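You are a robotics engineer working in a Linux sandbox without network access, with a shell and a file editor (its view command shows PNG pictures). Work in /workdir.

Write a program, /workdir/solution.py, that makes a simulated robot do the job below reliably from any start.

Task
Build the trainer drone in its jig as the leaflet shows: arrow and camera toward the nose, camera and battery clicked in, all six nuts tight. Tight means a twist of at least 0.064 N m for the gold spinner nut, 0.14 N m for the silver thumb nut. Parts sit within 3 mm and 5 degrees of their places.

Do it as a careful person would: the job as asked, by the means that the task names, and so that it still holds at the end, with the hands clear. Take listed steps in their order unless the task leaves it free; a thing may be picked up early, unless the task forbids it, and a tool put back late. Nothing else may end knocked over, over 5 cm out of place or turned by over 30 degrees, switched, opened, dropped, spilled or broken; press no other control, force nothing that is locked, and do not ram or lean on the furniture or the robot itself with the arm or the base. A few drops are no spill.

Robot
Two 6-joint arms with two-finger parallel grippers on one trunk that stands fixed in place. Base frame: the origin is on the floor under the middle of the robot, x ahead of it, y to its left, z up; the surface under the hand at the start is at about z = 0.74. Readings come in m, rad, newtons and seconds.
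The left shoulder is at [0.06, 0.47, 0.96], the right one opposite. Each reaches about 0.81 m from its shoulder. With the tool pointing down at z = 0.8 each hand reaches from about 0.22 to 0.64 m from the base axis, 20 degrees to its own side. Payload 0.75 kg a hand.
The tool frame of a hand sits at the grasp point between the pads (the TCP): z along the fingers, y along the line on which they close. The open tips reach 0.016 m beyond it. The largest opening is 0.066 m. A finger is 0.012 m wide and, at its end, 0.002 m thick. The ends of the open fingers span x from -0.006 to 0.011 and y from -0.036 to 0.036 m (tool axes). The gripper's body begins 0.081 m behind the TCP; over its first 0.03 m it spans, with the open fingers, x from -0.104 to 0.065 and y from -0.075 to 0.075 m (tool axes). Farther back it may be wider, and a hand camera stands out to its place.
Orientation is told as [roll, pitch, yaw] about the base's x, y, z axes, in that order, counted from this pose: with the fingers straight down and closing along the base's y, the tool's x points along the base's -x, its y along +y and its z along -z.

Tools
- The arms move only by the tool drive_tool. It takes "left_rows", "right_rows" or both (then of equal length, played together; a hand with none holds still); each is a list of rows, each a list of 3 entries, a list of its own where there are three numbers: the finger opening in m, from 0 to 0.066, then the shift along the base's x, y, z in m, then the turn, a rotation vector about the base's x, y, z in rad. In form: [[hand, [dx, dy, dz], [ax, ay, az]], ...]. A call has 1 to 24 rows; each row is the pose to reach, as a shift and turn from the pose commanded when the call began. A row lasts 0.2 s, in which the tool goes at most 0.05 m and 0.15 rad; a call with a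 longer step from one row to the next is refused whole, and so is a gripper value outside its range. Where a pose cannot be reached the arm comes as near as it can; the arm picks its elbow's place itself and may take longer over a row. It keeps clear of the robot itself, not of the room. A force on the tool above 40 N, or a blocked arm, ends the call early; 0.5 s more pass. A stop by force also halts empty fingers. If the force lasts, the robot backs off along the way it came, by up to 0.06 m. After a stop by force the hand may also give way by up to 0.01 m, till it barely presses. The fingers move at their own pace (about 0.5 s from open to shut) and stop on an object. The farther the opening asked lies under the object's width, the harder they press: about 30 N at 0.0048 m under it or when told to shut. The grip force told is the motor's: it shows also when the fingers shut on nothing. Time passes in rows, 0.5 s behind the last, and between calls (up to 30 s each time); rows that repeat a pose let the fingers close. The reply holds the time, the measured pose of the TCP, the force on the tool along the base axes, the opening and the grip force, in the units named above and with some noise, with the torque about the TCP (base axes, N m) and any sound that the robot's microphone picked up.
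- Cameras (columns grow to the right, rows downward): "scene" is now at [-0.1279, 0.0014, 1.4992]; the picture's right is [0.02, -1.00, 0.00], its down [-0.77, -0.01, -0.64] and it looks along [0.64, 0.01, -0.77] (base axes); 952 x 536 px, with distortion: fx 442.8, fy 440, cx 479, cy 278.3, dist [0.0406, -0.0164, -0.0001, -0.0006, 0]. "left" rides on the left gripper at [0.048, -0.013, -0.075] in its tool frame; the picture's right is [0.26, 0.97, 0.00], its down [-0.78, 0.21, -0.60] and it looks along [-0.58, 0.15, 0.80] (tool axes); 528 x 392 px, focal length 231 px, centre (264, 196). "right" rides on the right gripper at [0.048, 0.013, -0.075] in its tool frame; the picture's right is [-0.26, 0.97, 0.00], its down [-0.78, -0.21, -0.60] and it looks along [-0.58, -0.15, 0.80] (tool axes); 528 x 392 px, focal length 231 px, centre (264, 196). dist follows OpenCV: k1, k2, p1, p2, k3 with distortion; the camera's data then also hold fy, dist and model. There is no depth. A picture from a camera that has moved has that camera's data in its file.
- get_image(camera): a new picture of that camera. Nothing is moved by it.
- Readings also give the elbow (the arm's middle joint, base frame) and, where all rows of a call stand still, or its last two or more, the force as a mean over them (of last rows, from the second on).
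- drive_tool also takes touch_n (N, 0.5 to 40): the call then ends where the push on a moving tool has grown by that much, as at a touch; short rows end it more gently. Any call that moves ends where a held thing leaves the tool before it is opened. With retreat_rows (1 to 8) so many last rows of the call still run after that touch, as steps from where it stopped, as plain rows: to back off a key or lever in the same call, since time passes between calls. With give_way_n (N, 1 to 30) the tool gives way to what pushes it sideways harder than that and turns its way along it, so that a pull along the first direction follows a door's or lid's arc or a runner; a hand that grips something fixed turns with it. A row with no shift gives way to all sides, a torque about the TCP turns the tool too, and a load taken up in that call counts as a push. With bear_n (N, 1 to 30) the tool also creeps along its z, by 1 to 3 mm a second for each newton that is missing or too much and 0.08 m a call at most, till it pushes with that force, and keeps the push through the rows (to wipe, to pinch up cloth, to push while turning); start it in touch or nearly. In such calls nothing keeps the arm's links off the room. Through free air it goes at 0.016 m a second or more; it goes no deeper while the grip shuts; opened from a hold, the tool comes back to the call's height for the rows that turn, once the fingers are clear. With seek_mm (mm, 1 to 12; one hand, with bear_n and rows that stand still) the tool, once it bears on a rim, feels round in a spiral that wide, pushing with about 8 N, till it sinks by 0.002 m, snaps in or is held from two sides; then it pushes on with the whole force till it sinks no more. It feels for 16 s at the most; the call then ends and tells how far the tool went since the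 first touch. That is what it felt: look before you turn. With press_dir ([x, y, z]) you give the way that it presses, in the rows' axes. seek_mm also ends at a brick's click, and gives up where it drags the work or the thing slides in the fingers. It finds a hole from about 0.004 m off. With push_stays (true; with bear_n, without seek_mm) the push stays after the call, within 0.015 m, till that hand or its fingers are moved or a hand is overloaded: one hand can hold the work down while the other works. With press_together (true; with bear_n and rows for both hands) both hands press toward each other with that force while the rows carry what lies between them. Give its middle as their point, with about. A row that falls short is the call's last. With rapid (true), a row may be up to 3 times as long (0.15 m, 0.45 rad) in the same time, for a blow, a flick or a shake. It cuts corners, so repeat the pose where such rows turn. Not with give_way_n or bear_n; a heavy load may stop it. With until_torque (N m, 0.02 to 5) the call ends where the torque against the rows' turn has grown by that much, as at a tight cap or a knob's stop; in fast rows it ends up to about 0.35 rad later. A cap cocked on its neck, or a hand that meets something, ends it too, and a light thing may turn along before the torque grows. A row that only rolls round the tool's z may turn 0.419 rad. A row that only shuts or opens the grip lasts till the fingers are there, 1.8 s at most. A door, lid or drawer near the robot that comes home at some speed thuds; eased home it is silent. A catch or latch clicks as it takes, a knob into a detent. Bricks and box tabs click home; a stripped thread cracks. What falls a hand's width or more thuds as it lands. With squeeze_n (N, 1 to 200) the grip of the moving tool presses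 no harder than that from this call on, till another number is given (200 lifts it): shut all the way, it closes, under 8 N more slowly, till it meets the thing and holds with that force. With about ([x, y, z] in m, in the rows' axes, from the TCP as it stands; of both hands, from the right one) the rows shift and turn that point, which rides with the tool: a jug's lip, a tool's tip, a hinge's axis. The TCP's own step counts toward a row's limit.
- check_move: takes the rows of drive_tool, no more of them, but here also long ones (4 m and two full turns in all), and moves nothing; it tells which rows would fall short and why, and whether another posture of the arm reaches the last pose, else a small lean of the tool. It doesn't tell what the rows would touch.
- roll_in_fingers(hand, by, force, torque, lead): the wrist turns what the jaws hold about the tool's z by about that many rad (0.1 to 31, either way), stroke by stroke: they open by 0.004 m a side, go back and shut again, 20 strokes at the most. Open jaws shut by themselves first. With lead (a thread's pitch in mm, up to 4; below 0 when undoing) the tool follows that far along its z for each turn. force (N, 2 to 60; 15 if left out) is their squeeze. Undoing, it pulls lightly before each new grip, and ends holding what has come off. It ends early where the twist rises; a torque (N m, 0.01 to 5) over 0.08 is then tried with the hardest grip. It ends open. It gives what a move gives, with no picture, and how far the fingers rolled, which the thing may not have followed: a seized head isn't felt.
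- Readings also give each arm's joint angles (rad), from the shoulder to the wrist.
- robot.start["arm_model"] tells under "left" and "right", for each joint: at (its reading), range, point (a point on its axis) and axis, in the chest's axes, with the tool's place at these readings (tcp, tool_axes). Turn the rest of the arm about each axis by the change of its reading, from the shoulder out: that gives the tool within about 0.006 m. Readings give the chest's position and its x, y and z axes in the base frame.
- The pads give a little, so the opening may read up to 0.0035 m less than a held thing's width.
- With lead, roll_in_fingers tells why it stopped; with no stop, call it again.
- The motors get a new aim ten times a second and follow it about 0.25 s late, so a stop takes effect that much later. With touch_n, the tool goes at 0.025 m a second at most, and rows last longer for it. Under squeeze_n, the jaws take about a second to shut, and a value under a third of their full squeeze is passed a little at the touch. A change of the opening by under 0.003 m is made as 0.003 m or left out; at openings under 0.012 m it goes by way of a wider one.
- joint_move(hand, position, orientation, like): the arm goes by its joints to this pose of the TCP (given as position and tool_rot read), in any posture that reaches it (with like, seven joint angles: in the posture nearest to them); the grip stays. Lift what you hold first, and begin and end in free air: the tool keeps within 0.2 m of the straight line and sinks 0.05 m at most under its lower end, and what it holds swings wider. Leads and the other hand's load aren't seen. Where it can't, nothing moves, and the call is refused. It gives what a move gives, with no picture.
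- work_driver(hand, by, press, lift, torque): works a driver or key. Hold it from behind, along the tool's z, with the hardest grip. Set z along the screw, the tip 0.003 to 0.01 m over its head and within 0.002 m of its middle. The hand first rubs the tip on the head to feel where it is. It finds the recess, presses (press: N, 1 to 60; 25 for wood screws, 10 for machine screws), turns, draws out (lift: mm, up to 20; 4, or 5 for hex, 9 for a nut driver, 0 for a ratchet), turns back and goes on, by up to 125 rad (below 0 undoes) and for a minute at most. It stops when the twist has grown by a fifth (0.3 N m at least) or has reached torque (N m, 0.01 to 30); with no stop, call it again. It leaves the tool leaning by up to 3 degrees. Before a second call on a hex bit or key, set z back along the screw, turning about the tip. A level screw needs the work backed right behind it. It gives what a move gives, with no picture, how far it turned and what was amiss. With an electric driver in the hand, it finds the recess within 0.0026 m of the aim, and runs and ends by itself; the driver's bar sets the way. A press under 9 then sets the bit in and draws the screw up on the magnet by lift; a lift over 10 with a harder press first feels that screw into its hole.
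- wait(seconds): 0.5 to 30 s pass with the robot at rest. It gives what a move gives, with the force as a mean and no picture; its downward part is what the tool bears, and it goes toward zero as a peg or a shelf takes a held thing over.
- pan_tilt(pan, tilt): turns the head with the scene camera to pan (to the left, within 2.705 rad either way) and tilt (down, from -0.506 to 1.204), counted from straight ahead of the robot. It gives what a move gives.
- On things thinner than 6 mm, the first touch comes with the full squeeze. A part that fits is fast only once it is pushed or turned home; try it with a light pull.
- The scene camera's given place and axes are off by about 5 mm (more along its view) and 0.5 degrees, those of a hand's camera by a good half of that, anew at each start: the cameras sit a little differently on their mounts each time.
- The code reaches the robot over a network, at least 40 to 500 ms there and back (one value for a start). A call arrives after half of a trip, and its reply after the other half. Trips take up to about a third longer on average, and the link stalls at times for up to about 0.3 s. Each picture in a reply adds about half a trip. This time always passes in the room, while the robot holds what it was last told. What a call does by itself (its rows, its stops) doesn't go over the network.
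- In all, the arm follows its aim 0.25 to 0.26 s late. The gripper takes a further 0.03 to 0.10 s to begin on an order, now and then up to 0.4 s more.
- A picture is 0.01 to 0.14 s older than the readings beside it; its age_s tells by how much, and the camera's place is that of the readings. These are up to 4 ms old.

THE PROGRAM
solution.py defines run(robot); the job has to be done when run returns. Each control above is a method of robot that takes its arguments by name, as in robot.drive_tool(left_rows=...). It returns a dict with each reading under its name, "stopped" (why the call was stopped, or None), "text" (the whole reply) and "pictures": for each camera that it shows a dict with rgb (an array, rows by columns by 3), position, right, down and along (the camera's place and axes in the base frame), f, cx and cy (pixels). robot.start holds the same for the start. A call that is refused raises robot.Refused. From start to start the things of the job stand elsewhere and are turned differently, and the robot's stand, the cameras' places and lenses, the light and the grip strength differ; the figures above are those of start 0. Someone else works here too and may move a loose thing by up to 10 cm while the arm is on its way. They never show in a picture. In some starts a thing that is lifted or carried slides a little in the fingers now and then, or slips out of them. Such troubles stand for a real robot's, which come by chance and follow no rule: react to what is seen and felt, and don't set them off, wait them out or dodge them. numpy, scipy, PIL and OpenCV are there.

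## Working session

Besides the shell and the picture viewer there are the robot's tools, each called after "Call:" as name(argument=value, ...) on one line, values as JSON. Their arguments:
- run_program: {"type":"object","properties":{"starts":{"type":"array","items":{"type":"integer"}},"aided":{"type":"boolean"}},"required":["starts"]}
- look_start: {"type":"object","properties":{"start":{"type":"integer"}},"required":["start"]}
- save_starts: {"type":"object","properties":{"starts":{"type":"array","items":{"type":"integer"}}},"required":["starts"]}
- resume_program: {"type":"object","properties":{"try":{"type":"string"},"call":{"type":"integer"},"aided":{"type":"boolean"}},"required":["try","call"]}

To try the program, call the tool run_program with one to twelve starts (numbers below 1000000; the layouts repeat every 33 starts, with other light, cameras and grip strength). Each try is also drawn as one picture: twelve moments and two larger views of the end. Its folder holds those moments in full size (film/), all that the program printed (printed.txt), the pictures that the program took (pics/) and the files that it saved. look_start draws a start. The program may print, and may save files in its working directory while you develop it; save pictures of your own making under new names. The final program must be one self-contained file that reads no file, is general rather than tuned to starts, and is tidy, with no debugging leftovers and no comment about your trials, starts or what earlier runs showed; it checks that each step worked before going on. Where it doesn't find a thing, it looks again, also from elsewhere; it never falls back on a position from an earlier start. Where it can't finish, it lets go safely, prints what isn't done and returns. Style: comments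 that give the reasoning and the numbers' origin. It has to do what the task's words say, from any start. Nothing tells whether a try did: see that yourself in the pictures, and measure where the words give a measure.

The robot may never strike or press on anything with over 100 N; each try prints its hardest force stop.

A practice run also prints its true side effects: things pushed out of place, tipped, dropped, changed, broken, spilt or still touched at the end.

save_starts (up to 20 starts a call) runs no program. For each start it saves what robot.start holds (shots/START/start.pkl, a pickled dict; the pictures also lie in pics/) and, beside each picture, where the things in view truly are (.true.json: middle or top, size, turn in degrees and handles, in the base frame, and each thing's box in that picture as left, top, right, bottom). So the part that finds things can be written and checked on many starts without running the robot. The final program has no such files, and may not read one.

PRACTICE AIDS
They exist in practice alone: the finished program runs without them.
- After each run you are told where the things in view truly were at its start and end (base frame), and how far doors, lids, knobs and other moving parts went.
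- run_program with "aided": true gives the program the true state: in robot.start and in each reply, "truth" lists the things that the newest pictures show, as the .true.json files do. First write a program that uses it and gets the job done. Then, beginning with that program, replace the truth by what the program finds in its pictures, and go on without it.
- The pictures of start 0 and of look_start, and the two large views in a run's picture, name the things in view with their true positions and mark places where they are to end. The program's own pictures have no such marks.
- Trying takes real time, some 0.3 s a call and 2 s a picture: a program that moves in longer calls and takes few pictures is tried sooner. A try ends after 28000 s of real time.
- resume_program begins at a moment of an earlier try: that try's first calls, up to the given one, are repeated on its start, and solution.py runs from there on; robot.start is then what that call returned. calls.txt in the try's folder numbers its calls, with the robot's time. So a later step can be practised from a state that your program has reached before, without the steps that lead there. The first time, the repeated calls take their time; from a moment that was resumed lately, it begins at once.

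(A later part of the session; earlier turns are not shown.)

Call:
run_program(starts=[109,110,111,112,113,114,115,116,117,118,119,120], aided=true)

```text
start 109: the program ran to its end; ended at 5578 s after 2196 calls; force stops 0; side effects: none; picture: runs/041_start109/film.png
truly, at the start (base frame, m): bottom plate middle [0.592, -0.166, 0.775], turned -107.0 degrees; red motor arm middle [0.36, -0.199, 0.76], turned 4.0 degrees; red motor arm middle [0.386, -0.267, 0.76], turned -14.0 degrees; grey motor arm middle [0.403, -0.373, 0.76], turned -7.0 degrees; grey motor arm middle [0.475, -0.52, 0.76], turned 163.0 degrees; clamp plate middle [0.573, -0.299, 0.765], turned 71.0 degrees; autopilot board middle [0.336, 0.299, 0.748], turned 136.0 degrees; battery plate middle [0.566, -0.435, 0.754], turned -83.0 degrees; white propeller middle [0.454, 0.377, 0.764], turned 0.0 degrees; blue propeller middle [0.586, 0.379, 0.764], turned 0.0 degrees; white propeller middle [0.474, 0.245, 0.75], turned 8.0 degrees; blue propeller middle [0.6, 0.247, 0.75], turned 11.0 degrees; yellow camera middle [0.3, 0.156, 0.751], turned 97.0 degrees; silver thumb nut middle [0.514, 0.145, 0.746], turned 120.0 degrees; silver thumb nut middle [0.689, 0.203, 0.746], turned -160.0 degrees; trainer battery middle [0.361, -0.079, 0.756], turned -171.0 degrees
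truly, at the end (base frame, m): bottom plate middle [0.493, 0.0, 0.791], turned -90.0 degrees; red motor arm middle [0.452, 0.053, 0.787], turned 135.0 degrees; red motor arm middle [0.45, -0.051, 0.787], turned -137.0 degrees; grey motor arm middle [0.559, 0.052, 0.787], turned 42.0 degrees; grey motor arm middle [0.555, -0.054, 0.787], turned -49.0 degrees; clamp plate middle [0.505, 0.0, 0.787], turned 90.0 degrees; autopilot board middle [0.505, 0.0, 0.783], turned -90.0 degrees; battery plate middle [0.505, 0.0, 0.808], turned -90.0 degrees; white propeller middle [0.404, 0.094, 0.796], turned 160.0 degrees; blue propeller middle [0.414, -0.099, 0.796], turned -95.0 degrees; white propeller middle [0.574, -0.084, 0.796], turned 157.0 degrees; blue propeller middle [0.603, 0.072, 0.796], turned -64.0 degrees; yellow camera middle [0.426, 0.001, 0.781], turned -90.0 degrees; silver thumb nut middle [0.557, 0.001, 0.812], turned 60.0 degrees; silver thumb nut middle [0.453, 0.0, 0.812], turned -92.0 degrees; trainer battery middle [0.505, 0.0, 0.822], turned -90.0 degrees

start 110: the program ran to its end; ended at 3395 s after 1339 calls; force stops 0; side effects: none; picture: runs/041_start110/film.png
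truly, at the start (base frame, m): bottom plate middle [0.608, -0.233, 0.776], turned -4.0 degrees; red motor arm middle [0.416, -0.181, 0.76], turned 173.0 degrees; red motor arm middle [0.408, -0.329, 0.76], turned 3.0 degrees; grey motor arm middle [0.45, -0.4, 0.76], turned -19.0 degrees; grey motor arm middle [0.484, -0.56, 0.76], turned -30.0 degrees; clamp plate middle [0.781, -0.345, 0.755], turned 74.0 degrees; autopilot board middle [0.504, 0.13, 0.748], turned 179.0 degrees; battery plate middle [0.6, -0.44, 0.755], turned -106.0 degrees; white propeller middle [0.504, 0.327, 0.764], turned 0.0 degrees; blue propeller middle [0.636, 0.329, 0.764], turned 0.0 degrees; white propeller middle [0.499, 0.174, 0.749], turned 3.0 degrees; blue propeller middle [0.636, 0.193, 0.764], turned 0.0 degrees; yellow camera middle [0.41, -0.245, 0.751], turned 13.0 degrees; silver thumb nut middle [0.42, 0.239, 0.746], turned 87.0 degrees; silver thumb nut middle [0.421, 0.335, 0.746], turned -28.0 degrees; trainer battery middle [0.363, -0.071, 0.756], turned 19.0 degrees
truly, at the end (base frame, m): bottom plate middle [0.543, -0.05, 0.791], turned -90.0 degrees; red motor arm middle [0.502, 0.003, 0.787], turned 135.0 degrees; red motor arm middle [0.502, -0.102, 0.787], turned -135.0 degrees; grey motor arm middle [0.608, 0.002, 0.787], turned 44.0 degrees; grey motor arm middle [0.608, -0.102, 0.787], turned -44.0 degrees; clamp plate middle [0.562, -0.053, 0.812], turned 85.0 degrees; autopilot board middle [0.504, 0.13, 0.748], turned 179.0 degrees; battery plate middle [0.6, -0.44, 0.755], turned -106.0 degrees; white propeller middle [0.504, 0.327, 0.764], turned 0.0 degrees; blue propeller middle [0.636, 0.329, 0.764], turned 0.0 degrees; white propeller middle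 [0.499, 0.174, 0.749], turned 3.0 degrees; blue propeller middle [0.636, 0.193, 0.764], turned 0.0 degrees; yellow camera middle [0.41, -0.245, 0.751], turned 13.0 degrees; silver thumb nut middle [0.42, 0.239, 0.746], turned 87.0 degrees; silver thumb nut middle [0.421, 0.335, 0.746], turned -28.0 degrees; trainer battery middle [0.355, -0.068, 0.756], turned 19.0 degrees

start 111: the program ran to its end; ended at 7039 s after 2258 calls; force stops 0; side effects: none; picture: runs/041_start111/film.png
truly, at the start (base frame, m): bottom plate middle [0.409, -0.305, 0.767], turned 87.0 degrees; red motor arm middle [0.543, -0.583, 0.76], turned 25.0 degrees; red motor arm middle [0.387, -0.376, 0.76], turned -1.0 degrees; grey motor arm middle [0.346, -0.432, 0.76], turned 0.0 degrees; grey motor arm middle [0.388, -0.529, 0.76], turned -13.0 degrees; clamp plate middle [0.634, -0.179, 0.762], turned 24.0 degrees; autopilot board middle [0.469, 0.056, 0.748], turned 45.0 degrees; battery plate middle [0.667, -0.415, 0.745], turned -86.0 degrees; white propeller middle [0.454, 0.277, 0.764], turned 0.0 degrees; blue propeller middle [0.586, 0.279, 0.764], turned 0.0 degrees; white propeller middle [0.472, 0.143, 0.75], turned -1.0 degrees; blue propeller middle [0.586, 0.143, 0.764], turned 0.0 degrees; yellow camera middle [0.372, -0.029, 0.751], turned -71.0 degrees; silver thumb nut middle [0.527, 0.03, 0.746], turned -83.0 degrees; silver thumb nut middle [0.564, 0.367, 0.746], turned 63.0 degrees; trainer battery middle [0.334, -0.164, 0.756], turned -91.0 degrees
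truly, at the end (base frame, m): bottom plate middle [0.493, -0.1, 0.791], turned -90.0 degrees; red motor arm middle [0.452, -0.154, 0.787], turned -135.0 degrees; red motor arm middle [0.453, -0.047, 0.787], turned 134.0 degrees; grey motor arm middle [0.558, -0.048, 0.787], turned 44.0 degrees; grey motor arm middle [0.557, -0.154, 0.788], turned -46.0 degrees; clamp plate middle [0.504, -0.1, 0.787], turned 90.0 degrees; autopilot board middle [0.504, -0.1, 0.783], turned -90.0 degrees; battery plate middle [0.505, -0.1, 0.808], turned -90.0 degrees; white propeller middle [0.407, -0.003, 0.796], turned 146.0 degrees; blue propeller middle [0.431, -0.188, 0.796], turned -3.0 degrees; white propeller middle [0.577, -0.191, 0.796], turned -170.0 degrees; blue propeller middle [0.586, -0.026, 0.796], turned -127.0 degrees; yellow camera middle [0.426, -0.1, 0.781], turned -90.0 degrees; silver thumb nut middle [0.453, -0.1, 0.812], turned -109.0 degrees; trainer battery middle [0.505, -0.1, 0.822], turned 90.0 degrees; gold spinner nut middle [0.418, -0.012, 0.809], turned 53.0 degrees

start 112: the program ran to its end; ended at 5157 s after 1977 calls; force stops 3, the hardest at 40 N; side effects: none; picture: runs/041_start112/film.png
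truly, at the start (base frame, m): bottom plate middle [0.669, -0.125, 0.767], turned -165.0 degrees; red motor arm middle [0.347, -0.238, 0.76], turned -5.0 degrees; red motor arm middle [0.423, -0.356, 0.76], turned -25.0 degrees; grey motor arm middle [0.297, -0.409, 0.76], turned 96.0 degrees; grey motor arm middle [0.399, -0.492, 0.76], turned 128.0 degrees; clamp plate middle [0.532, -0.538, 0.755], turned 51.0 degrees; autopilot board middle [0.473, 0.098, 0.748], turned 134.0 degrees; battery plate middle [0.551, -0.437, 0.755], turned -90.0 degrees; white propeller middle [0.454, 0.327, 0.764], turned 0.0 degrees; blue propeller middle [0.586, 0.329, 0.764], turned 0.0 degrees; white propeller middle [0.454, 0.191, 0.764], turned 0.0 degrees; blue propeller middle [0.599, 0.195, 0.75], turned 5.0 degrees; yellow camera middle [0.297, -0.041, 0.751], turned -146.0 degrees; silver thumb nut middle [0.311, 0.361, 0.746], turned 160.0 degrees; silver thumb nut middle [0.323, 0.023, 0.746], turned -6.0 degrees; trainer battery middle [0.36, -0.173, 0.756], turned -104.0 degrees
truly, at the end (base frame, m): bottom plate middle [0.419, -0.049, 0.797], turned 150.0 degrees; red motor arm middle [0.484, -0.037, 0.794], turned 18.0 degrees; red motor arm middle [0.394, 0.013, 0.793], turned 105.0 degrees; grey motor arm middle [0.43, -0.132, 0.793], turned -77.0 degrees; grey motor arm middle [0.34, -0.078, 0.793], turned -166.0 degrees; clamp plate middle [0.413, -0.059, 0.793], turned -30.0 degrees; autopilot board middle [0.413, -0.058, 0.789], turned 150.0 degrees; battery plate middle [0.413, -0.059, 0.814], turned -30.0 degrees; white propeller middle [0.518, -0.016, 0.802], turned 160.0 degrees; blue propeller middle [0.392, 0.051, 0.801], turned -45.0 degrees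; white propeller middle [0.284, -0.078, 0.801], turned 126.0 degrees; blue propeller middle [0.427, -0.18, 0.802], turned 178.0 degrees; yellow camera middle [0.452, 0.009, 0.787], turned 150.0 degrees; silver thumb nut middle [0.439, -0.014, 0.818], turned -138.0 degrees; silver thumb nut middle [0.387, -0.104, 0.818], turned 172.0 degrees; trainer battery middle [0.413, -0.059, 0.828], turned 150.0 degrees

start 113: the program ran to its end; ended at 4053 s after 2005 calls; force stops 0; side effects: none; picture: runs/041_start113/film.png
truly, at the start (base frame, m): bottom plate middle [0.684, -0.231, 0.773], turned 57.0 degrees; red motor arm middle [0.387, -0.222, 0.76], turned 39.0 degrees; red motor arm middle [0.39, -0.329, 0.76], turned 1.0 degrees; grey motor arm middle [0.417, -0.418, 0.76], turned 28.0 degrees; grey motor arm middle [0.537, -0.547, 0.76], turned -32.0 degrees; clamp plate middle [0.517, -0.253, 0.755], turned 8.0 degrees; autopilot board middle [0.591, 0.098, 0.748], turned -179.0 degrees; battery plate middle [0.667, -0.362, 0.753], turned -98.0 degrees; white propeller middle [0.504, 0.327, 0.764], turned 0.0 degrees; blue propeller middle [0.636, 0.329, 0.764], turned 0.0 degrees; white propeller middle [0.512, 0.194, 0.759], turned -8.0 degrees; blue propeller middle [0.636, 0.193, 0.764], turned 0.0 degrees; yellow camera middle [0.381, -0.117, 0.751], turned -41.0 degrees; silver thumb nut middle [0.506, 0.38, 0.746], turned 49.0 degrees; silver thumb nut middle [0.378, 0.139, 0.746], turned -173.0 degrees; trainer battery middle [0.386, -0.016, 0.756], turned -8.0 degrees
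truly, at the end (base frame, m): bottom plate middle [0.543, -0.05, 0.791], turned -90.0 degrees; red motor arm middle [0.386, -0.222, 0.76], turned 39.0 degrees; red motor arm middle [0.39, -0.329, 0.76], turned 1.0 degrees; grey motor arm middle [0.438, -0.231, 0.76], turned -121.0 degrees; grey motor arm middle [0.537, -0.547, 0.76], turned -32.0 degrees; clamp plate middle [0.517, -0.253, 0.755], turned 8.0 degrees; autopilot board middle [0.591, 0.098, 0.748], turned -179.0 degrees; battery plate middle [0.667, -0.362, 0.753], turned -98.0 degrees; white propeller middle [0.504, 0.327, 0.764], turned 0.0 degrees; blue propeller middle [0.636, 0.329, 0.764], turned 0.0 degrees; white propeller middle [0.512, 0.194, 0.759], turned -8.0 degrees; blue propeller middle [0.636, 0.193, 0.764], turned 0.0 degrees; yellow camera middle [0.381, -0.117, 0.751], turned -41.0 degrees; silver thumb nut middle [0.506, 0.38, 0.746], turned 49.0 degrees; silver thumb nut middle [0.378, 0.139, 0.746], turned -173.0 degrees; trainer battery middle [0.386, -0.016, 0.756], turned -8.0 degrees

start 114: the program ran to its end; ended at 3480 s after 1454 calls; force stops 0; side effects: none; picture: runs/041_start114/film.png
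truly, at the start (base frame, m): bottom plate middle [0.532, -0.131, 0.777], turned 166.0 degrees; red motor arm middle [0.399, -0.113, 0.76], turned -2.0 degrees; red motor arm middle [0.374, -0.192, 0.76], turned 18.0 degrees; grey motor arm middle [0.386, -0.316, 0.76], turned -8.0 degrees; grey motor arm middle [0.377, -0.403, 0.76], turned 16.0 degrees; clamp plate middle [0.56, -0.258, 0.765], turned -90.0 degrees; autopilot board middle [0.313, 0.131, 0.748], turned 107.0 degrees; battery plate middle [0.564, -0.386, 0.753], turned -92.0 degrees; white propeller middle [0.454, 0.427, 0.764], turned 0.0 degrees; blue propeller middle [0.586, 0.429, 0.764], turned 0.0 degrees; white propeller middle [0.454, 0.291, 0.764], turned 0.0 degrees; blue propeller middle [0.586, 0.293, 0.764], turned 0.0 degrees; yellow camera middle [0.588, 0.208, 0.751], turned -94.0 degrees; silver thumb nut middle [0.41, 0.207, 0.746], turned 66.0 degrees; silver thumb nut middle [0.677, 0.165, 0.746], turned 112.0 degrees; trainer battery middle [0.313, -0.028, 0.756], turned -170.0 degrees
truly, at the end (base frame, m): bottom plate middle [0.499, 0.066, 0.796], turned -75.0 degrees; red motor arm middle [0.445, 0.103, 0.79], turned 153.0 degrees; red motor arm middle [0.473, 0.004, 0.795], turned -121.0 degrees; grey motor arm middle [0.545, 0.135, 0.791], turned 63.0 degrees; grey motor arm middle [0.576, 0.034, 0.796], turned -28.0 degrees; clamp plate middle [0.51, 0.068, 0.793], turned -75.0 degrees; battery plate middle [0.51, 0.069, 0.813], turned -75.0 degrees; white propeller middle [0.413, 0.118, 0.796], turned -31.0 degrees; blue propeller middle [0.457, -0.026, 0.804], turned 47.0 degrees; white propeller middle [0.623, 0.025, 0.806], turned 76.0 degrees; blue propeller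 middle [0.58, 0.186, 0.798], turned 24.0 degrees; yellow camera middle [0.435, 0.048, 0.785], turned -75.0 degrees; silver thumb nut middle [0.46, 0.056, 0.817], turned -9.0 degrees; silver thumb nut middle [0.56, 0.084, 0.819], turned 162.0 degrees; trainer battery middle [0.509, 0.07, 0.827], turned -75.0 degrees; gold spinner nut middle [0.567, 0.18, 0.816], turned 69.0 degrees

start 115: the program ran to its end; ended at 3416 s after 1523 calls; force stops 0; side effects: none; picture: runs/041_start115/film.png
truly, at the start (base frame, m): bottom plate middle [0.534, -0.268, 0.777], turned -93.0 degrees; red motor arm middle [0.342, -0.176, 0.76], turned -15.0 degrees; red motor arm middle [0.366, -0.3, 0.76], turned 6.0 degrees; grey motor arm middle [0.326, -0.417, 0.76], turned -18.0 degrees; grey motor arm middle [0.45, -0.574, 0.76], turned -2.0 degrees; clamp plate middle [0.525, -0.358, 0.765], turned -93.0 degrees; autopilot board middle [0.357, 0.09, 0.748], turned 23.0 degrees; battery plate middle [0.595, -0.466, 0.751], turned -74.0 degrees; white propeller middle [0.414, 0.325, 0.757], turned 3.0 degrees; blue propeller middle [0.536, 0.329, 0.764], turned 0.0 degrees; white propeller middle [0.393, 0.207, 0.75], turned 11.0 degrees; blue propeller middle [0.536, 0.193, 0.764], turned 0.0 degrees; yellow camera middle [0.29, 0.162, 0.751], turned -165.0 degrees; silver thumb nut middle [0.561, 0.293, 0.746], turned 172.0 degrees; silver thumb nut middle [0.501, 0.158, 0.746], turned 121.0 degrees; trainer battery middle [0.607, 0.075, 0.756], turned 67.0 degrees
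truly, at the end (base frame, m): bottom plate middle [0.443, -0.05, 0.791], turned -90.0 degrees; red motor arm middle [0.402, 0.003, 0.787], turned 135.0 degrees; red motor arm middle [0.404, -0.105, 0.787], turned -132.0 degrees; grey motor arm middle [0.508, 0.001, 0.787], turned 44.0 degrees; grey motor arm middle [0.507, -0.104, 0.787], turned -46.0 degrees; clamp plate middle [0.455, -0.05, 0.788], turned 90.0 degrees; autopilot board middle [0.455, -0.05, 0.784], turned -90.0 degrees; battery plate middle [0.455, -0.05, 0.808], turned -90.0 degrees; white propeller middle [0.414, 0.325, 0.757], turned 3.0 degrees; blue propeller middle [0.536, 0.329, 0.764], turned 0.0 degrees; white propeller middle [0.393, 0.207, 0.75], turned 11.0 degrees; blue propeller middle [0.536, 0.193, 0.764], turned 0.0 degrees; yellow camera middle [0.376, -0.051, 0.781], turned -90.0 degrees; silver thumb nut middle [0.507, -0.05, 0.812], turned 91.0 degrees; silver thumb nut middle [0.501, 0.158, 0.746], turned 121.0 degrees; trainer battery middle [0.299, 0.139, 0.756], turned -15.0 degrees

start 116: the program ran to its end; ended at 3661 s after 1521 calls; force stops 0; side effects: none; picture: runs/041_start116/film.png
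truly, at the start (base frame, m): bottom plate middle [0.637, -0.134, 0.771], turned -161.0 degrees; red motor arm middle [0.404, -0.178, 0.76], turned 18.0 degrees; red motor arm middle [0.435, -0.444, 0.76], turned 130.0 degrees; grey motor arm middle [0.358, -0.264, 0.76], turned 11.0 degrees; grey motor arm middle [0.328, -0.437, 0.76], turned 72.0 degrees; clamp plate middle [0.647, -0.27, 0.761], turned -91.0 degrees; autopilot board middle [0.363, 0.186, 0.748], turned 136.0 degrees; battery plate middle [0.56, -0.338, 0.755], turned -90.0 degrees; white propeller middle [0.454, 0.427, 0.764], turned 0.0 degrees; blue propeller middle [0.586, 0.429, 0.764], turned 0.0 degrees; white propeller middle [0.474, 0.292, 0.75], turned 6.0 degrees; blue propeller middle [0.6, 0.296, 0.75], turned 5.0 degrees; yellow camera middle [0.386, -0.097, 0.751], turned -118.0 degrees; silver thumb nut middle [0.379, 0.119, 0.746], turned -7.0 degrees; silver thumb nut middle [0.451, 0.174, 0.746], turned 150.0 degrees; trainer battery middle [0.302, 0.029, 0.756], turned 56.0 degrees
truly, at the end (base frame, m): bottom plate middle [0.493, 0.05, 0.791], turned -90.0 degrees; red motor arm middle [0.453, 0.102, 0.787], turned 135.0 degrees; red motor arm middle [0.452, -0.002, 0.787], turned -136.0 degrees; grey motor arm middle [0.558, -0.003, 0.787], turned -45.0 degrees; grey motor arm middle [0.558, 0.103, 0.787], turned 46.0 degrees; clamp plate middle [0.506, 0.05, 0.787], turned -90.0 degrees; battery plate middle [0.506, 0.05, 0.808], turned -90.0 degrees; white propeller middle [0.413, 0.124, 0.796], turned -107.0 degrees; blue propeller middle [0.425, -0.024, 0.796], turned 48.0 degrees; white propeller middle [0.602, -0.026, 0.796], turned 53.0 degrees; blue propeller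 middle [0.597, 0.125, 0.796], turned -74.0 degrees; yellow camera middle [0.427, 0.05, 0.781], turned -90.0 degrees; silver thumb nut middle [0.453, 0.05, 0.812], turned -169.0 degrees; trainer battery middle [0.506, 0.05, 0.822], turned -90.0 degrees; gold spinner nut middle [0.354, 0.241, 0.747], turned -87.0 degrees; gold spinner nut middle [0.309, 0.336, 0.747], turned 30.0 degrees

start 117: the program ran to its end; ended at 6232 s after 2227 calls; force stops 0; side effects: none; picture: runs/041_start117/film.png
truly, at the start (base frame, m): bottom plate middle [0.669, -0.177, 0.767], turned 3.0 degrees; red motor arm middle [0.43, -0.18, 0.76], turned 158.0 degrees; red motor arm middle [0.418, -0.096, 0.76], turned -176.0 degrees; grey motor arm middle [0.417, -0.265, 0.76], turned -3.0 degrees; grey motor arm middle [0.481, -0.467, 0.76], turned 3.0 degrees; clamp plate middle [0.56, -0.258, 0.765], turned -90.0 degrees; autopilot board middle [0.422, 0.187, 0.748], turned -115.0 degrees; battery plate middle [0.561, -0.365, 0.755], turned -77.0 degrees; white propeller middle [0.454, 0.427, 0.764], turned 0.0 degrees; blue propeller middle [0.586, 0.429, 0.764], turned 0.0 degrees; white propeller middle [0.439, 0.298, 0.764], turned 2.0 degrees; blue propeller middle [0.602, 0.299, 0.75], turned 1.0 degrees; yellow camera middle [0.314, 0.215, 0.751], turned -24.0 degrees; silver thumb nut middle [0.374, 0.093, 0.746], turned 30.0 degrees; silver thumb nut middle [0.333, 0.083, 0.746], turned -179.0 degrees; trainer battery middle [0.347, 0.018, 0.756], turned -47.0 degrees
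truly, at the end (base frame, m): bottom plate middle [0.493, 0.05, 0.791], turned -90.0 degrees; red motor arm middle [0.452, -0.002, 0.787], turned -136.0 degrees; red motor arm middle [0.452, 0.102, 0.787], turned 135.0 degrees; grey motor arm middle [0.557, 0.103, 0.787], turned 46.0 degrees; grey motor arm middle [0.559, -0.002, 0.788], turned -44.0 degrees; clamp plate middle [0.505, 0.05, 0.787], turned -90.0 degrees; autopilot board middle [0.505, 0.05, 0.783], turned -90.0 degrees; battery plate middle [0.505, 0.05, 0.808], turned 90.0 degrees; white propeller middle [0.429, 0.128, 0.796], turned -36.0 degrees; blue propeller middle [0.418, -0.021, 0.796], turned 78.0 degrees; white propeller middle [0.599, -0.05, 0.796], turned -64.0 degrees; blue propeller middle [0.594, 0.124, 0.796], turned -84.0 degrees; yellow camera middle [0.426, 0.05, 0.781], turned -90.0 degrees; silver thumb nut middle [0.557, 0.05, 0.812], turned -20.0 degrees; silver thumb nut middle [0.453, 0.05, 0.812], turned -110.0 degrees; trainer battery middle [0.505, 0.05, 0.822], turned -90.0 degrees

start 118: the program ran to its end; ended at 4870 s after 1821 calls; force stops 0; side effects: none; picture: runs/041_start118/film.png
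truly, at the start (base frame, m): bottom plate middle [0.624, -0.341, 0.775], turned 105.0 degrees; red motor arm middle [0.319, -0.119, 0.76], turned 99.0 degrees; red motor arm middle [0.394, -0.358, 0.76], turned -5.0 degrees; grey motor arm middle [0.44, -0.237, 0.76], turned -11.0 degrees; grey motor arm middle [0.342, -0.475, 0.76], turned 110.0 degrees; clamp plate middle [0.459, -0.586, 0.755], turned -90.0 degrees; autopilot board middle [0.573, 0.048, 0.748], turned -35.0 degrees; battery plate middle [0.492, -0.461, 0.752], turned -91.0 degrees; white propeller middle [0.454, 0.277, 0.764], turned 0.0 degrees; blue propeller middle [0.586, 0.279, 0.764], turned 0.0 degrees; white propeller middle [0.454, 0.141, 0.764], turned 0.0 degrees; blue propeller middle [0.586, 0.143, 0.764], turned 0.0 degrees; yellow camera middle [0.302, -0.271, 0.751], turned -34.0 degrees; silver thumb nut middle [0.459, 0.374, 0.746], turned -16.0 degrees; silver thumb nut middle [0.321, 0.266, 0.746], turned 80.0 degrees; trainer battery middle [0.62, -0.233, 0.756], turned -79.0 degrees
truly, at the end (base frame, m): bottom plate middle [0.493, -0.1, 0.791], turned -90.0 degrees; red motor arm middle [0.451, -0.049, 0.787], turned 137.0 degrees; red motor arm middle [0.455, -0.155, 0.787], turned -132.0 degrees; grey motor arm middle [0.559, -0.049, 0.787], turned 42.0 degrees; grey motor arm middle [0.56, -0.151, 0.787], turned -42.0 degrees; clamp plate middle [0.505, -0.101, 0.787], turned 90.0 degrees; battery plate middle [0.505, -0.1, 0.808], turned 90.0 degrees; white propeller middle [0.401, -0.021, 0.796], turned -152.0 degrees; blue propeller middle [0.412, -0.203, 0.796], turned -136.0 degrees; white propeller middle [0.606, -0.173, 0.796], turned 54.0 degrees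; blue propeller middle [0.606, -0.028, 0.796], turned -53.0 degrees; yellow camera middle [0.427, -0.101, 0.781], turned -90.0 degrees; silver thumb nut middle [0.453, -0.1, 0.812], turned 91.0 degrees; trainer battery middle [0.505, -0.1, 0.822], turned -89.0 degrees; gold spinner nut middle [0.574, -0.251, 0.747], turned -149.0 degrees; gold spinner nut middle [0.375, 0.354, 0.747], turned -166.0 degrees

start 119: the program ran to its end; ended at 5684 s after 2014 calls; force stops 0; side effects: none; picture: runs/041_start119/film.png
truly, at the start (base frame, m): bottom plate middle [0.642, -0.187, 0.773], turned 144.0 degrees; red motor arm middle [0.46, -0.26, 0.76], turned -2.0 degrees; red motor arm middle [0.391, -0.326, 0.76], turned 11.0 degrees; grey motor arm middle [0.655, -0.589, 0.76], turned 57.0 degrees; grey motor arm middle [0.438, -0.469, 0.76], turned -116.0 degrees; clamp plate middle [0.574, -0.414, 0.765], turned -88.0 degrees; autopilot board middle [0.347, -0.02, 0.748], turned 91.0 degrees; battery plate middle [0.57, -0.482, 0.755], turned -91.0 degrees; white propeller middle [0.468, 0.275, 0.75], turned -3.0 degrees; blue propeller middle [0.586, 0.279, 0.764], turned 0.0 degrees; white propeller middle [0.454, 0.141, 0.764], turned 0.0 degrees; blue propeller middle [0.586, 0.143, 0.764], turned 0.0 degrees; yellow camera middle [0.302, -0.173, 0.751], turned 175.0 degrees; silver thumb nut middle [0.367, 0.205, 0.746], turned 62.0 degrees; silver thumb nut middle [0.351, -0.095, 0.746], turned -61.0 degrees; trainer battery middle [0.334, -0.44, 0.756], turned -58.0 degrees
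truly, at the end (base frame, m): bottom plate middle [0.493, -0.1, 0.791], turned -90.0 degrees; red motor arm middle [0.453, -0.046, 0.787], turned 134.0 degrees; red motor arm middle [0.451, -0.152, 0.787], turned -136.0 degrees; grey motor arm middle [0.558, -0.153, 0.788], turned -45.0 degrees; grey motor arm middle [0.558, -0.047, 0.787], turned 45.0 degrees; clamp plate middle [0.505, -0.1, 0.787], turned -90.0 degrees; autopilot board middle [0.505, -0.1, 0.783], turned -90.0 degrees; battery plate middle [0.504, -0.1, 0.808], turned -90.0 degrees; white propeller middle [0.421, -0.025, 0.796], turned -80.0 degrees; blue propeller middle [0.429, -0.192, 0.796], turned -32.0 degrees; white propeller middle [0.59, -0.202, 0.796], turned -95.0 degrees; blue propeller middle [0.606, -0.02, 0.796], turned -35.0 degrees; yellow camera middle [0.426, -0.099, 0.781], turned -90.0 degrees; silver thumb nut middle [0.453, -0.1, 0.812], turned -169.0 degrees; silver thumb nut middle [0.557, -0.1, 0.812], turned 130.0 degrees; trainer battery middle [0.504, -0.1, 0.822], turned 90.0 degrees

start 120: the program ran to its end; ended at 3347 s after 1263 calls; force stops 0; side effects: none; picture: runs/041_start120/film.png
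truly, at the start (base frame, m): bottom plate middle [0.45, -0.273, 0.774], turned -12.0 degrees; red motor arm middle [0.346, -0.154, 0.76], turned 8.0 degrees; red motor arm middle [0.287, -0.258, 0.76], turned -23.0 degrees; grey motor arm middle [0.313, -0.358, 0.76], turned -1.0 degrees; grey motor arm middle [0.401, -0.454, 0.76], turned -9.0 degrees; clamp plate middle [0.591, -0.292, 0.762], turned -109.0 degrees; autopilot board middle [0.287, 0.268, 0.748], turned -108.0 degrees; battery plate middle [0.51, -0.388, 0.755], turned -90.0 degrees; white propeller middle [0.404, 0.377, 0.764], turned 0.0 degrees; blue propeller middle [0.536, 0.379, 0.764], turned 0.0 degrees; white propeller middle [0.421, 0.234, 0.75], turned -16.0 degrees; blue propeller middle [0.551, 0.245, 0.75], turned 0.0 degrees; yellow camera middle [0.3, 0.058, 0.751], turned 177.0 degrees; silver thumb nut middle [0.246, 0.005, 0.746], turned -88.0 degrees; silver thumb nut middle [0.288, 0.145, 0.746], turned 1.0 degrees; trainer battery middle [0.465, -0.137, 0.756], turned -96.0 degrees
truly, at the end (base frame, m): bottom plate middle [0.443, 0.0, 0.791], turned -90.0 degrees; red motor arm middle [0.401, 0.051, 0.787], turned 137.0 degrees; red motor arm middle [0.402, -0.052, 0.787], turned -137.0 degrees; grey motor arm middle [0.51, 0.051, 0.787], turned 43.0 degrees; grey motor arm middle [0.509, -0.052, 0.787], turned -44.0 degrees; clamp plate middle [0.455, 0.0, 0.787], turned -90.0 degrees; autopilot board middle [0.455, -0.001, 0.783], turned -90.0 degrees; battery plate middle [0.456, -0.001, 0.808], turned 90.0 degrees; white propeller middle [0.371, 0.098, 0.796], turned 71.0 degrees; blue propeller middle [0.378, -0.077, 0.796], turned 31.0 degrees; white propeller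 middle [0.53, -0.086, 0.796], turned -178.0 degrees; blue propeller middle [0.554, 0.073, 0.796], turned -61.0 degrees; yellow camera middle [0.377, 0.0, 0.781], turned -90.0 degrees; silver thumb nut middle [0.507, 0.0, 0.812], turned -25.0 degrees; silver thumb nut middle [0.403, 0.0, 0.812], turned -58.0 degrees; trainer battery middle [0.456, -0.001, 0.822], turned -90.0 degrees
```

```bash
cd /workdir; cat tmp/sum.py; python tmp/sum.py 041 | cut -c1-200
```

```text
import sys,glob,re
for d in sorted(glob.glob(f'/workdir/runs/{sys.argv[1]}*')):
    L=open(d+'/out.txt').read().split('\n');print('==',d.split('/')[-1],' '.join(l.split()[0]+':'+l.split()[-1] for l in L if 'MARK step' in l))
    step=-1
    for l in L:
        if 'MARK step' in l: step=l.split()[-1]
        if re.search('TROUBLE|FINISHED|END|Error|REFUSED|thud|crack'+('|'+sys.argv[2] if len(sys.argv)>2 else ''),l): print('  ',f'[{step}]',l[:150].replace('the force on the tool passed its limit at 40 N (the readings are from after','40N'))
== 041_start109 79:0 147:1 196:2 228:3 259:4 289:5 319:6 375:7 406:8 444:9 546:10 848:11 881:12 914:13 1302:14 1340:15 1429:16 1598:17
   [13]  961 TROUBLE the right hand was stopped: stopped in row 17 (right hand): the held thing left the tool; the commanded pose is now the measured one 
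   [13] 1005 TROUBLE the fingers missed the white propeller 
   [13] 1034 TROUBLE the fingers missed the white propeller 
   [13] 1080 TROUBLE the fingers missed the white propeller 
   [13] 1117 TROUBLE the fingers missed the white propeller 
   [13] 1164 TROUBLE the fingers missed the white propeller 
   [13] 1210 TROUBLE the fingers missed the white propeller 
   [13] 1260 TROUBLE the white propeller does not sit right 
   [15] 1362 TROUBLE the fingers missed the blue propeller 
   [17] 1669 TROUBLE the spinner nut does not go in 
   [17] 1707 TROUBLE the frame does not lie flat in the jig 
   [17] 1946 TROUBLE the spinner nut is not down on its seat 
   [17] 1978 TROUBLE the frame does not lie flat in the jig 
   [17] 2008 TROUBLE the frame does not lie flat in the jig 
   [17] 2164 TROUBLE the spinner nut is not down on its seat 
   [17] 2196 TROUBLE the frame does not lie flat in the jig 
   [17] 2196 END rss 325 cpu 210.15 clock 5578.20 wall 3180.31
== 041_start110 81:0 108:1 159:2 192:3 233:4 262:5
   [3]  198 TROUBLE the red motor arm is not where it should be 
   [5]  291 TROUBLE the clamp plate is not where it should be 
   [5]  379 TROUBLE the clamp plate is nowhere to be seen 
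   [5]  459 TROUBLE the clamp plate is nowhere to be seen 
   [5]  539 TROUBLE the clamp plate is nowhere to be seen 
   [5]  619 TROUBLE the clamp plate is nowhere to be seen 
   [5]  699 TROUBLE the clamp plate is nowhere to be seen 
   [5]  779 TROUBLE the clamp plate is nowhere to be seen 
   [5]  859 TROUBLE the clamp plate is nowhere to be seen 
   [5]  939 TROUBLE the clamp plate is nowhere to be seen 
   [5] 1019 TROUBLE the clamp plate is nowhere to be seen 
   [5] 1099 TROUBLE the clamp plate is nowhere to be seen 
   [5] 1179 TROUBLE the clamp plate is nowhere to be seen 
   [5] 1259 TROUBLE the clamp plate is nowhere to be seen 
   [5] 1339 TROUBLE the clamp plate is nowhere to be seen 
   [5] 1339 END rss 390 cpu 1530.37 clock 3393.90 wall 3088.82
== 041_start111 81:0 109:1 153:2 204:3 232:4 263:5 293:6 342:7 450:8 476:9 555:10 919:11 948:12 1033:13 1098:14 1156:15 1222:16 1451:17 1720:18 1956:19
   [2]  163 TROUBLE the grey motor arm has moved 
   [2]  170 TROUBLE the grey motor arm is not where it should be 
   [7]  416 TROUBLE the autopilot board does not go in 
   [10]  579 TROUBLE the thumb nut cannot be brought there as it is held 
   [10]  775 TROUBLE the thumb nut gives way 
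   [12]  969 TROUBLE the fingers missed the blue propeller 
   [19] 2239 TROUBLE the frame does not lie flat in the jig 
   [19] 2258 FINISHED []
   [19] 2258 END rss 328 cpu 192.58 clock 7038.70 wall 3784.92
== 041_start112 79:0 133:1 192:2 220:3 290:4 320:5 351:6 449:7 500:8 531:9 614:10 932:11 965:12 1022:13 1085:14 1145:15 1188:16 1373:17 1586:18
   [0]  100 TROUBLE the bottom plate has turned in the fingers 
   [1]  147 TROUBLE the right hand was stopped: stopped in row 1 (right hand): 40N th
   [1]  162 TROUBLE the right hand was stopped: stopped in row 1 (right hand): 40N th
   [3]  254 TROUBLE the red motor arm does not sit right 
   [6]  416 TROUBLE the camera does not click in 
   [18] 1631 TROUBLE the left hand was stopped: stopped in row 7 (left hand): 40N the 
   [18] 1633 TROUBLE the left hand was stopped: stopped in row 13 (left hand): the held thing left the tool; the commanded pose is now the measured one 
   [18] 1735 TROUBLE the spinner nut is not where it should be 
   [18] 1767 TROUBLE the frame does not lie flat in the jig 
   [18] 1797 TROUBLE the frame does not lie flat in the jig 
   [18] 1827 TROUBLE the frame does not lie flat in the jig 
   [18] 1857 TROUBLE the frame does not lie flat in the jig 
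   [18] 1887 TROUBLE the frame does not lie flat in the jig 
   [18] 1917 TROUBLE the frame does not lie flat in the jig 
   [18] 1947 TROUBLE the frame does not lie flat in the jig 
   [18] 1977 TROUBLE the frame does not lie flat in the jig 
   [18] 1977 END rss 328 cpu 196.38 clock 5156.80 wall 2779.17
== 041_start113 81:0 130:1
   [1]  180 TROUBLE the right hand was stopped: stopped in row 6 (right hand): the held thing left the tool; the commanded pose is now the measured one 
   [1]  330 TROUBLE the grey motor arm does not get to its place 
   [1]  460 TROUBLE the right hand was stopped: stopped in row 6 (right hand): the held thing left the tool; the commanded pose is now the measured one 
   [1]  606 TROUBLE the grey motor arm does not get to its place 
   [1]  722 TROUBLE the right hand was stopped: stopped in row 6 (right hand): the held thing left the tool; the commanded pose is now the measured one 
   [1]  874 TROUBLE the grey motor arm does not get to its place 
   [1] 1021 TROUBLE the grey motor arm does not get to its place 
   [1] 1172 TROUBLE the grey motor arm does not get to its place 
   [1] 1314 SOUND heard: thud
   [1] 1314 TROUBLE the right hand was stopped: stopped in row 9 (right hand): the held thing left the tool; the commanded pose is now the measured one 
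   [1] 1508 TROUBLE the grey motor arm does not get to its place 
   [1] 1659 TROUBLE the grey motor arm does not get to its place 
   [1] 1765 TROUBLE the right hand was stopped: stopped in row 6 (right hand): the held thing left the tool; the commanded pose is now the measured one 
   [1] 1890 TROUBLE the right hand was stopped: stopped in row 6 (right hand): the held thing left the tool; the commanded pose is now the measured one 
   [1] 2005 TROUBLE the right hand was stopped: stopped in row 5 (right hand): the held thing left the tool; the commanded pose is now the measured one 
   [1] 2005 END rss 324 cpu 390.00 clock 4052.80 wall 2014.44
== 041_start114 79:0 110:1 158:2 189:3 234:4 267:5 297:6 358:7 389:8 441:9 517:10 786:11 818:12 851:13 913:14 968:15 1006:16
   [10]  704 TROUBLE the left hand was stopped: stopped in row 14 (left hand): the held thing left the tool; the commanded pose is now the measured one 
   [10]  721 TROUBLE the fingers do not get round the thumb nut 
   [16] 1056 TROUBLE the spinner nut does not go in 
   [16] 1127 TROUBLE the spinner nut does not go in 
   [16] 1129 TROUBLE the left hand was stopped: stopped in row 18 (left hand): the held thing left the tool; the commanded pose is now the measured one 
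   [16] 1159 TROUBLE the frame does not lie flat in the jig 
   [16] 1188 TROUBLE the frame does not lie flat in the jig 
   [16] 1217 TROUBLE the frame does not lie flat in the jig 
   [16] 1246 TROUBLE the frame does not lie flat in the jig 
   [16] 1275 TROUBLE the frame does not lie flat in the jig 
   [16] 1304 TROUBLE the frame does not lie flat in the jig 
   [16] 1333 TROUBLE the frame does not lie flat in the jig 
   [16] 1362 TROUBLE the frame does not lie flat in the jig 
   [16] 1391 TROUBLE the frame does not lie flat in the jig 
   [16] 1420 TROUBLE the frame does not lie flat in the jig 
   [16] 1454 TROUBLE the spinner nut is not where it should be 
   [16] 1454 END rss 348 cpu 153.38 clock 3480.10 wall 1980.65
== 041_start115 79:0 114:1 159:2 201:3 237:4 265:5 292:6 367:7 431:8 460:9 702:10
   [2]  166 TROUBLE the grey motor arm is not where it should be 
   [7]  377 TROUBLE the autopilot board has moved 
   [9]  466 TROUBLE the thumb nut is not where it should be 
   [9]  482 TROUBLE no hand gets at the thumb nut 
   [9]  493 TROUBLE the thumb nut is not where it should be 
   [9]  585 TROUBLE the thumb nut is nowhere to be seen 
   [10]  784 TROUBLE the thumb nut is nowhere to be seen 
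   [10]  871 TROUBLE the thumb nut is nowhere to be seen 
   [10]  958 TROUBLE the thumb nut is nowhere to be seen 
   [10] 1050 TROUBLE the thumb nut is not where it should be 
   [10] 1148 TROUBLE the thumb nut is nowhere to be seen 
   [10] 1244 TROUBLE the thumb nut is nowhere to be seen 
   [10] 1336 TROUBLE no hand gets at the thumb nut 
   [10] 1372 TROUBLE the thumb nut is not where it should be 
   [10] 1470 TROUBLE the thumb nut is nowhere to be seen 
   [10] 1523 TROUBLE the thumb nut is not where it should be 
   [10] 1523 END rss 321 cpu 536.08 clock 3415.30 wall 2159.09
== 041_start116 79:0 111:1 162:2 272:3 327:4 361:5 391:6 458:7 486:8 536:9 633:10 941:11 973:12 1007:13 1071:14 1110:15 1152:16
   [16] 1158 TROUBLE no hand gets at the spinner nut 
   [16] 1187 TROUBLE no hand gets at the spinner nut 
   [16] 1217 TROUBLE the frame does not lie flat in the jig 
   [16] 1247 TROUBLE the frame does not lie flat in the jig 
   [16] 1277 TROUBLE the frame does not lie flat in the jig 
   [16] 1306 TROUBLE the frame does not lie flat in the jig 
   [16] 1335 TROUBLE no hand gets at the spinner nut 
   [16] 1365 TROUBLE the frame does not lie flat in the jig 
   [16] 1394 TROUBLE the frame does not lie flat in the jig 
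   [16] 1422 TROUBLE no hand gets at the spinner nut 
   [16] 1452 TROUBLE the frame does not lie flat in the jig 
   [16] 1482 TROUBLE the frame does not lie flat in the jig 
   [16] 1510 TROUBLE no hand gets at the spinner nut 
   [16] 1521 TROUBLE no hand gets at the spinner nut 
   [16] 1521 END rss 343 cpu 300.11 clock 3661.10 wall 2284.29
== 041_start117 79:0 127:1 209:2 242:3 271:4 300:5 337:6 396:7 424:8 508:9 591:10 852:11 963:12 998:13 1067:14 1102:15 1146:16 1401:17 1587:18 1714:19
   [1]  179 TROUBLE the grey motor arm does not sit right 
   [8]  459 TROUBLE the battery plate has moved 
   [8]  467 TROUBLE the battery plate is not where it should be 
   [16] 1365 TROUBLE the spinner nut gives way 
   [19] 2083 TROUBLE the frame does not lie flat in the jig 
   [19] 2112 TROUBLE the frame does not lie flat in the jig 
   [19] 2141 TROUBLE the frame does not lie flat in the jig 
   [19] 2170 TROUBLE the frame does not lie flat in the jig 
   [19] 2199 TROUBLE the frame does not lie flat in the jig 
   [19] 2227 FINISHED []
   [19] 2227 END rss 347 cpu 229.24 clock 6231.50 wall 3666.72
== 041_start118 81:0 111:1 138:2 167:3 194:4 228:5 257:6 380:7 510:8 540:9 648:10 912:11 940:12 979:13 1107:14 1161:15 1227:16 1508:17
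   [6]  344 TROUBLE the camera does not go in 
   [13] 1028 TROUBLE the right hand was stopped: stopped in row 11 (right hand): the held thing left the tool; the commanded pose is now the measured one 
   [17] 1579 TROUBLE the spinner nut is not where it should be 
   [17] 1685 TROUBLE the spinner nut is not where it should be 
   [17] 1702 TROUBLE no hand gets at the spinner nut 
   [17] 1721 TROUBLE no hand gets at the spinner nut 
   [17] 1731 TROUBLE no hand gets at the spinner nut 
   [17] 1741 TROUBLE no hand gets at the spinner nut 
   [17] 1751 TROUBLE no hand gets at the spinner nut 
   [17] 1761 TROUBLE no hand gets at the spinner nut 
   [17] 1771 TROUBLE no hand gets at the spinner nut 
   [17] 1781 TROUBLE no hand gets at the spinner nut 
   [17] 1791 TROUBLE no hand gets at the spinner nut 
   [17] 1801 TROUBLE no hand gets at the spinner nut 
   [17] 1811 TROUBLE no hand gets at the spinner nut 
   [17] 1821 TROUBLE no hand gets at the spinner nut 
   [17] 1821 END rss 339 cpu 266.39 clock 4869.10 wall 2774.54
== 041_start119 81:0 137:1 164:2 197:3 226:4 259:5 290:6 342:7 376:8 423:9 492:10 783:11 813:12 852:13 900:14 962:15 1025:16 1254:17 1520:18 1738:19
   [0]  101 TROUBLE the bottom plate has turned in the fingers 
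   [8]  390 TROUBLE the right hand was stopped: stopped in row 6 (right hand): the held thing left the tool; the commanded pose is now the measured one 
   [18] 1531 TROUBLE the spinner nut has moved 
   [18] 1545 TROUBLE the spinner nut is not where it should be 
   [19] 2014 FINISHED []
   [19] 2014 END rss 346 cpu 167.41 clock 5683.70 wall 3287.18
== 041_start120 79:0 106:1 155:2 185:3 214:4 283:5 312:6 366:7 394:8 426:9 610:10 888:11 925:12 962:13 1023:14 1072:15 1112:16
   [9]  486 TROUBLE the thumb nut does not go in 
   [14] 1036 TROUBLE the spinner nut is not where it should be 
   [16] 1124 TROUBLE no hand gets at the spinner nut 
   [16] 1134 TROUBLE no hand gets at the spinner nut 
   [16] 1144 TROUBLE no hand gets at the spinner nut 
   [16] 1154 TROUBLE no hand gets at the spinner nut 
   [16] 1173 TROUBLE no hand gets at the spinner nut 
   [16] 1183 TROUBLE no hand gets at the spinner nut 
   [16] 1193 TROUBLE no hand gets at the spinner nut 
   [16] 1203 TROUBLE no hand gets at the spinner nut 
   [16] 1213 TROUBLE no hand gets at the spinner nut 
   [16] 1223 TROUBLE no hand gets at the spinner nut 
   [16] 1233 TROUBLE no hand gets at the spinner nut 
   [16] 1243 TROUBLE no hand gets at the spinner nut 
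   [16] 1253 TROUBLE no hand gets at the spinner nut 
   [16] 1263 TROUBLE no hand gets at the spinner nut 
   [16] 1263 END rss 322 cpu 221.74 clock 3346.60 wall 2001.75
```

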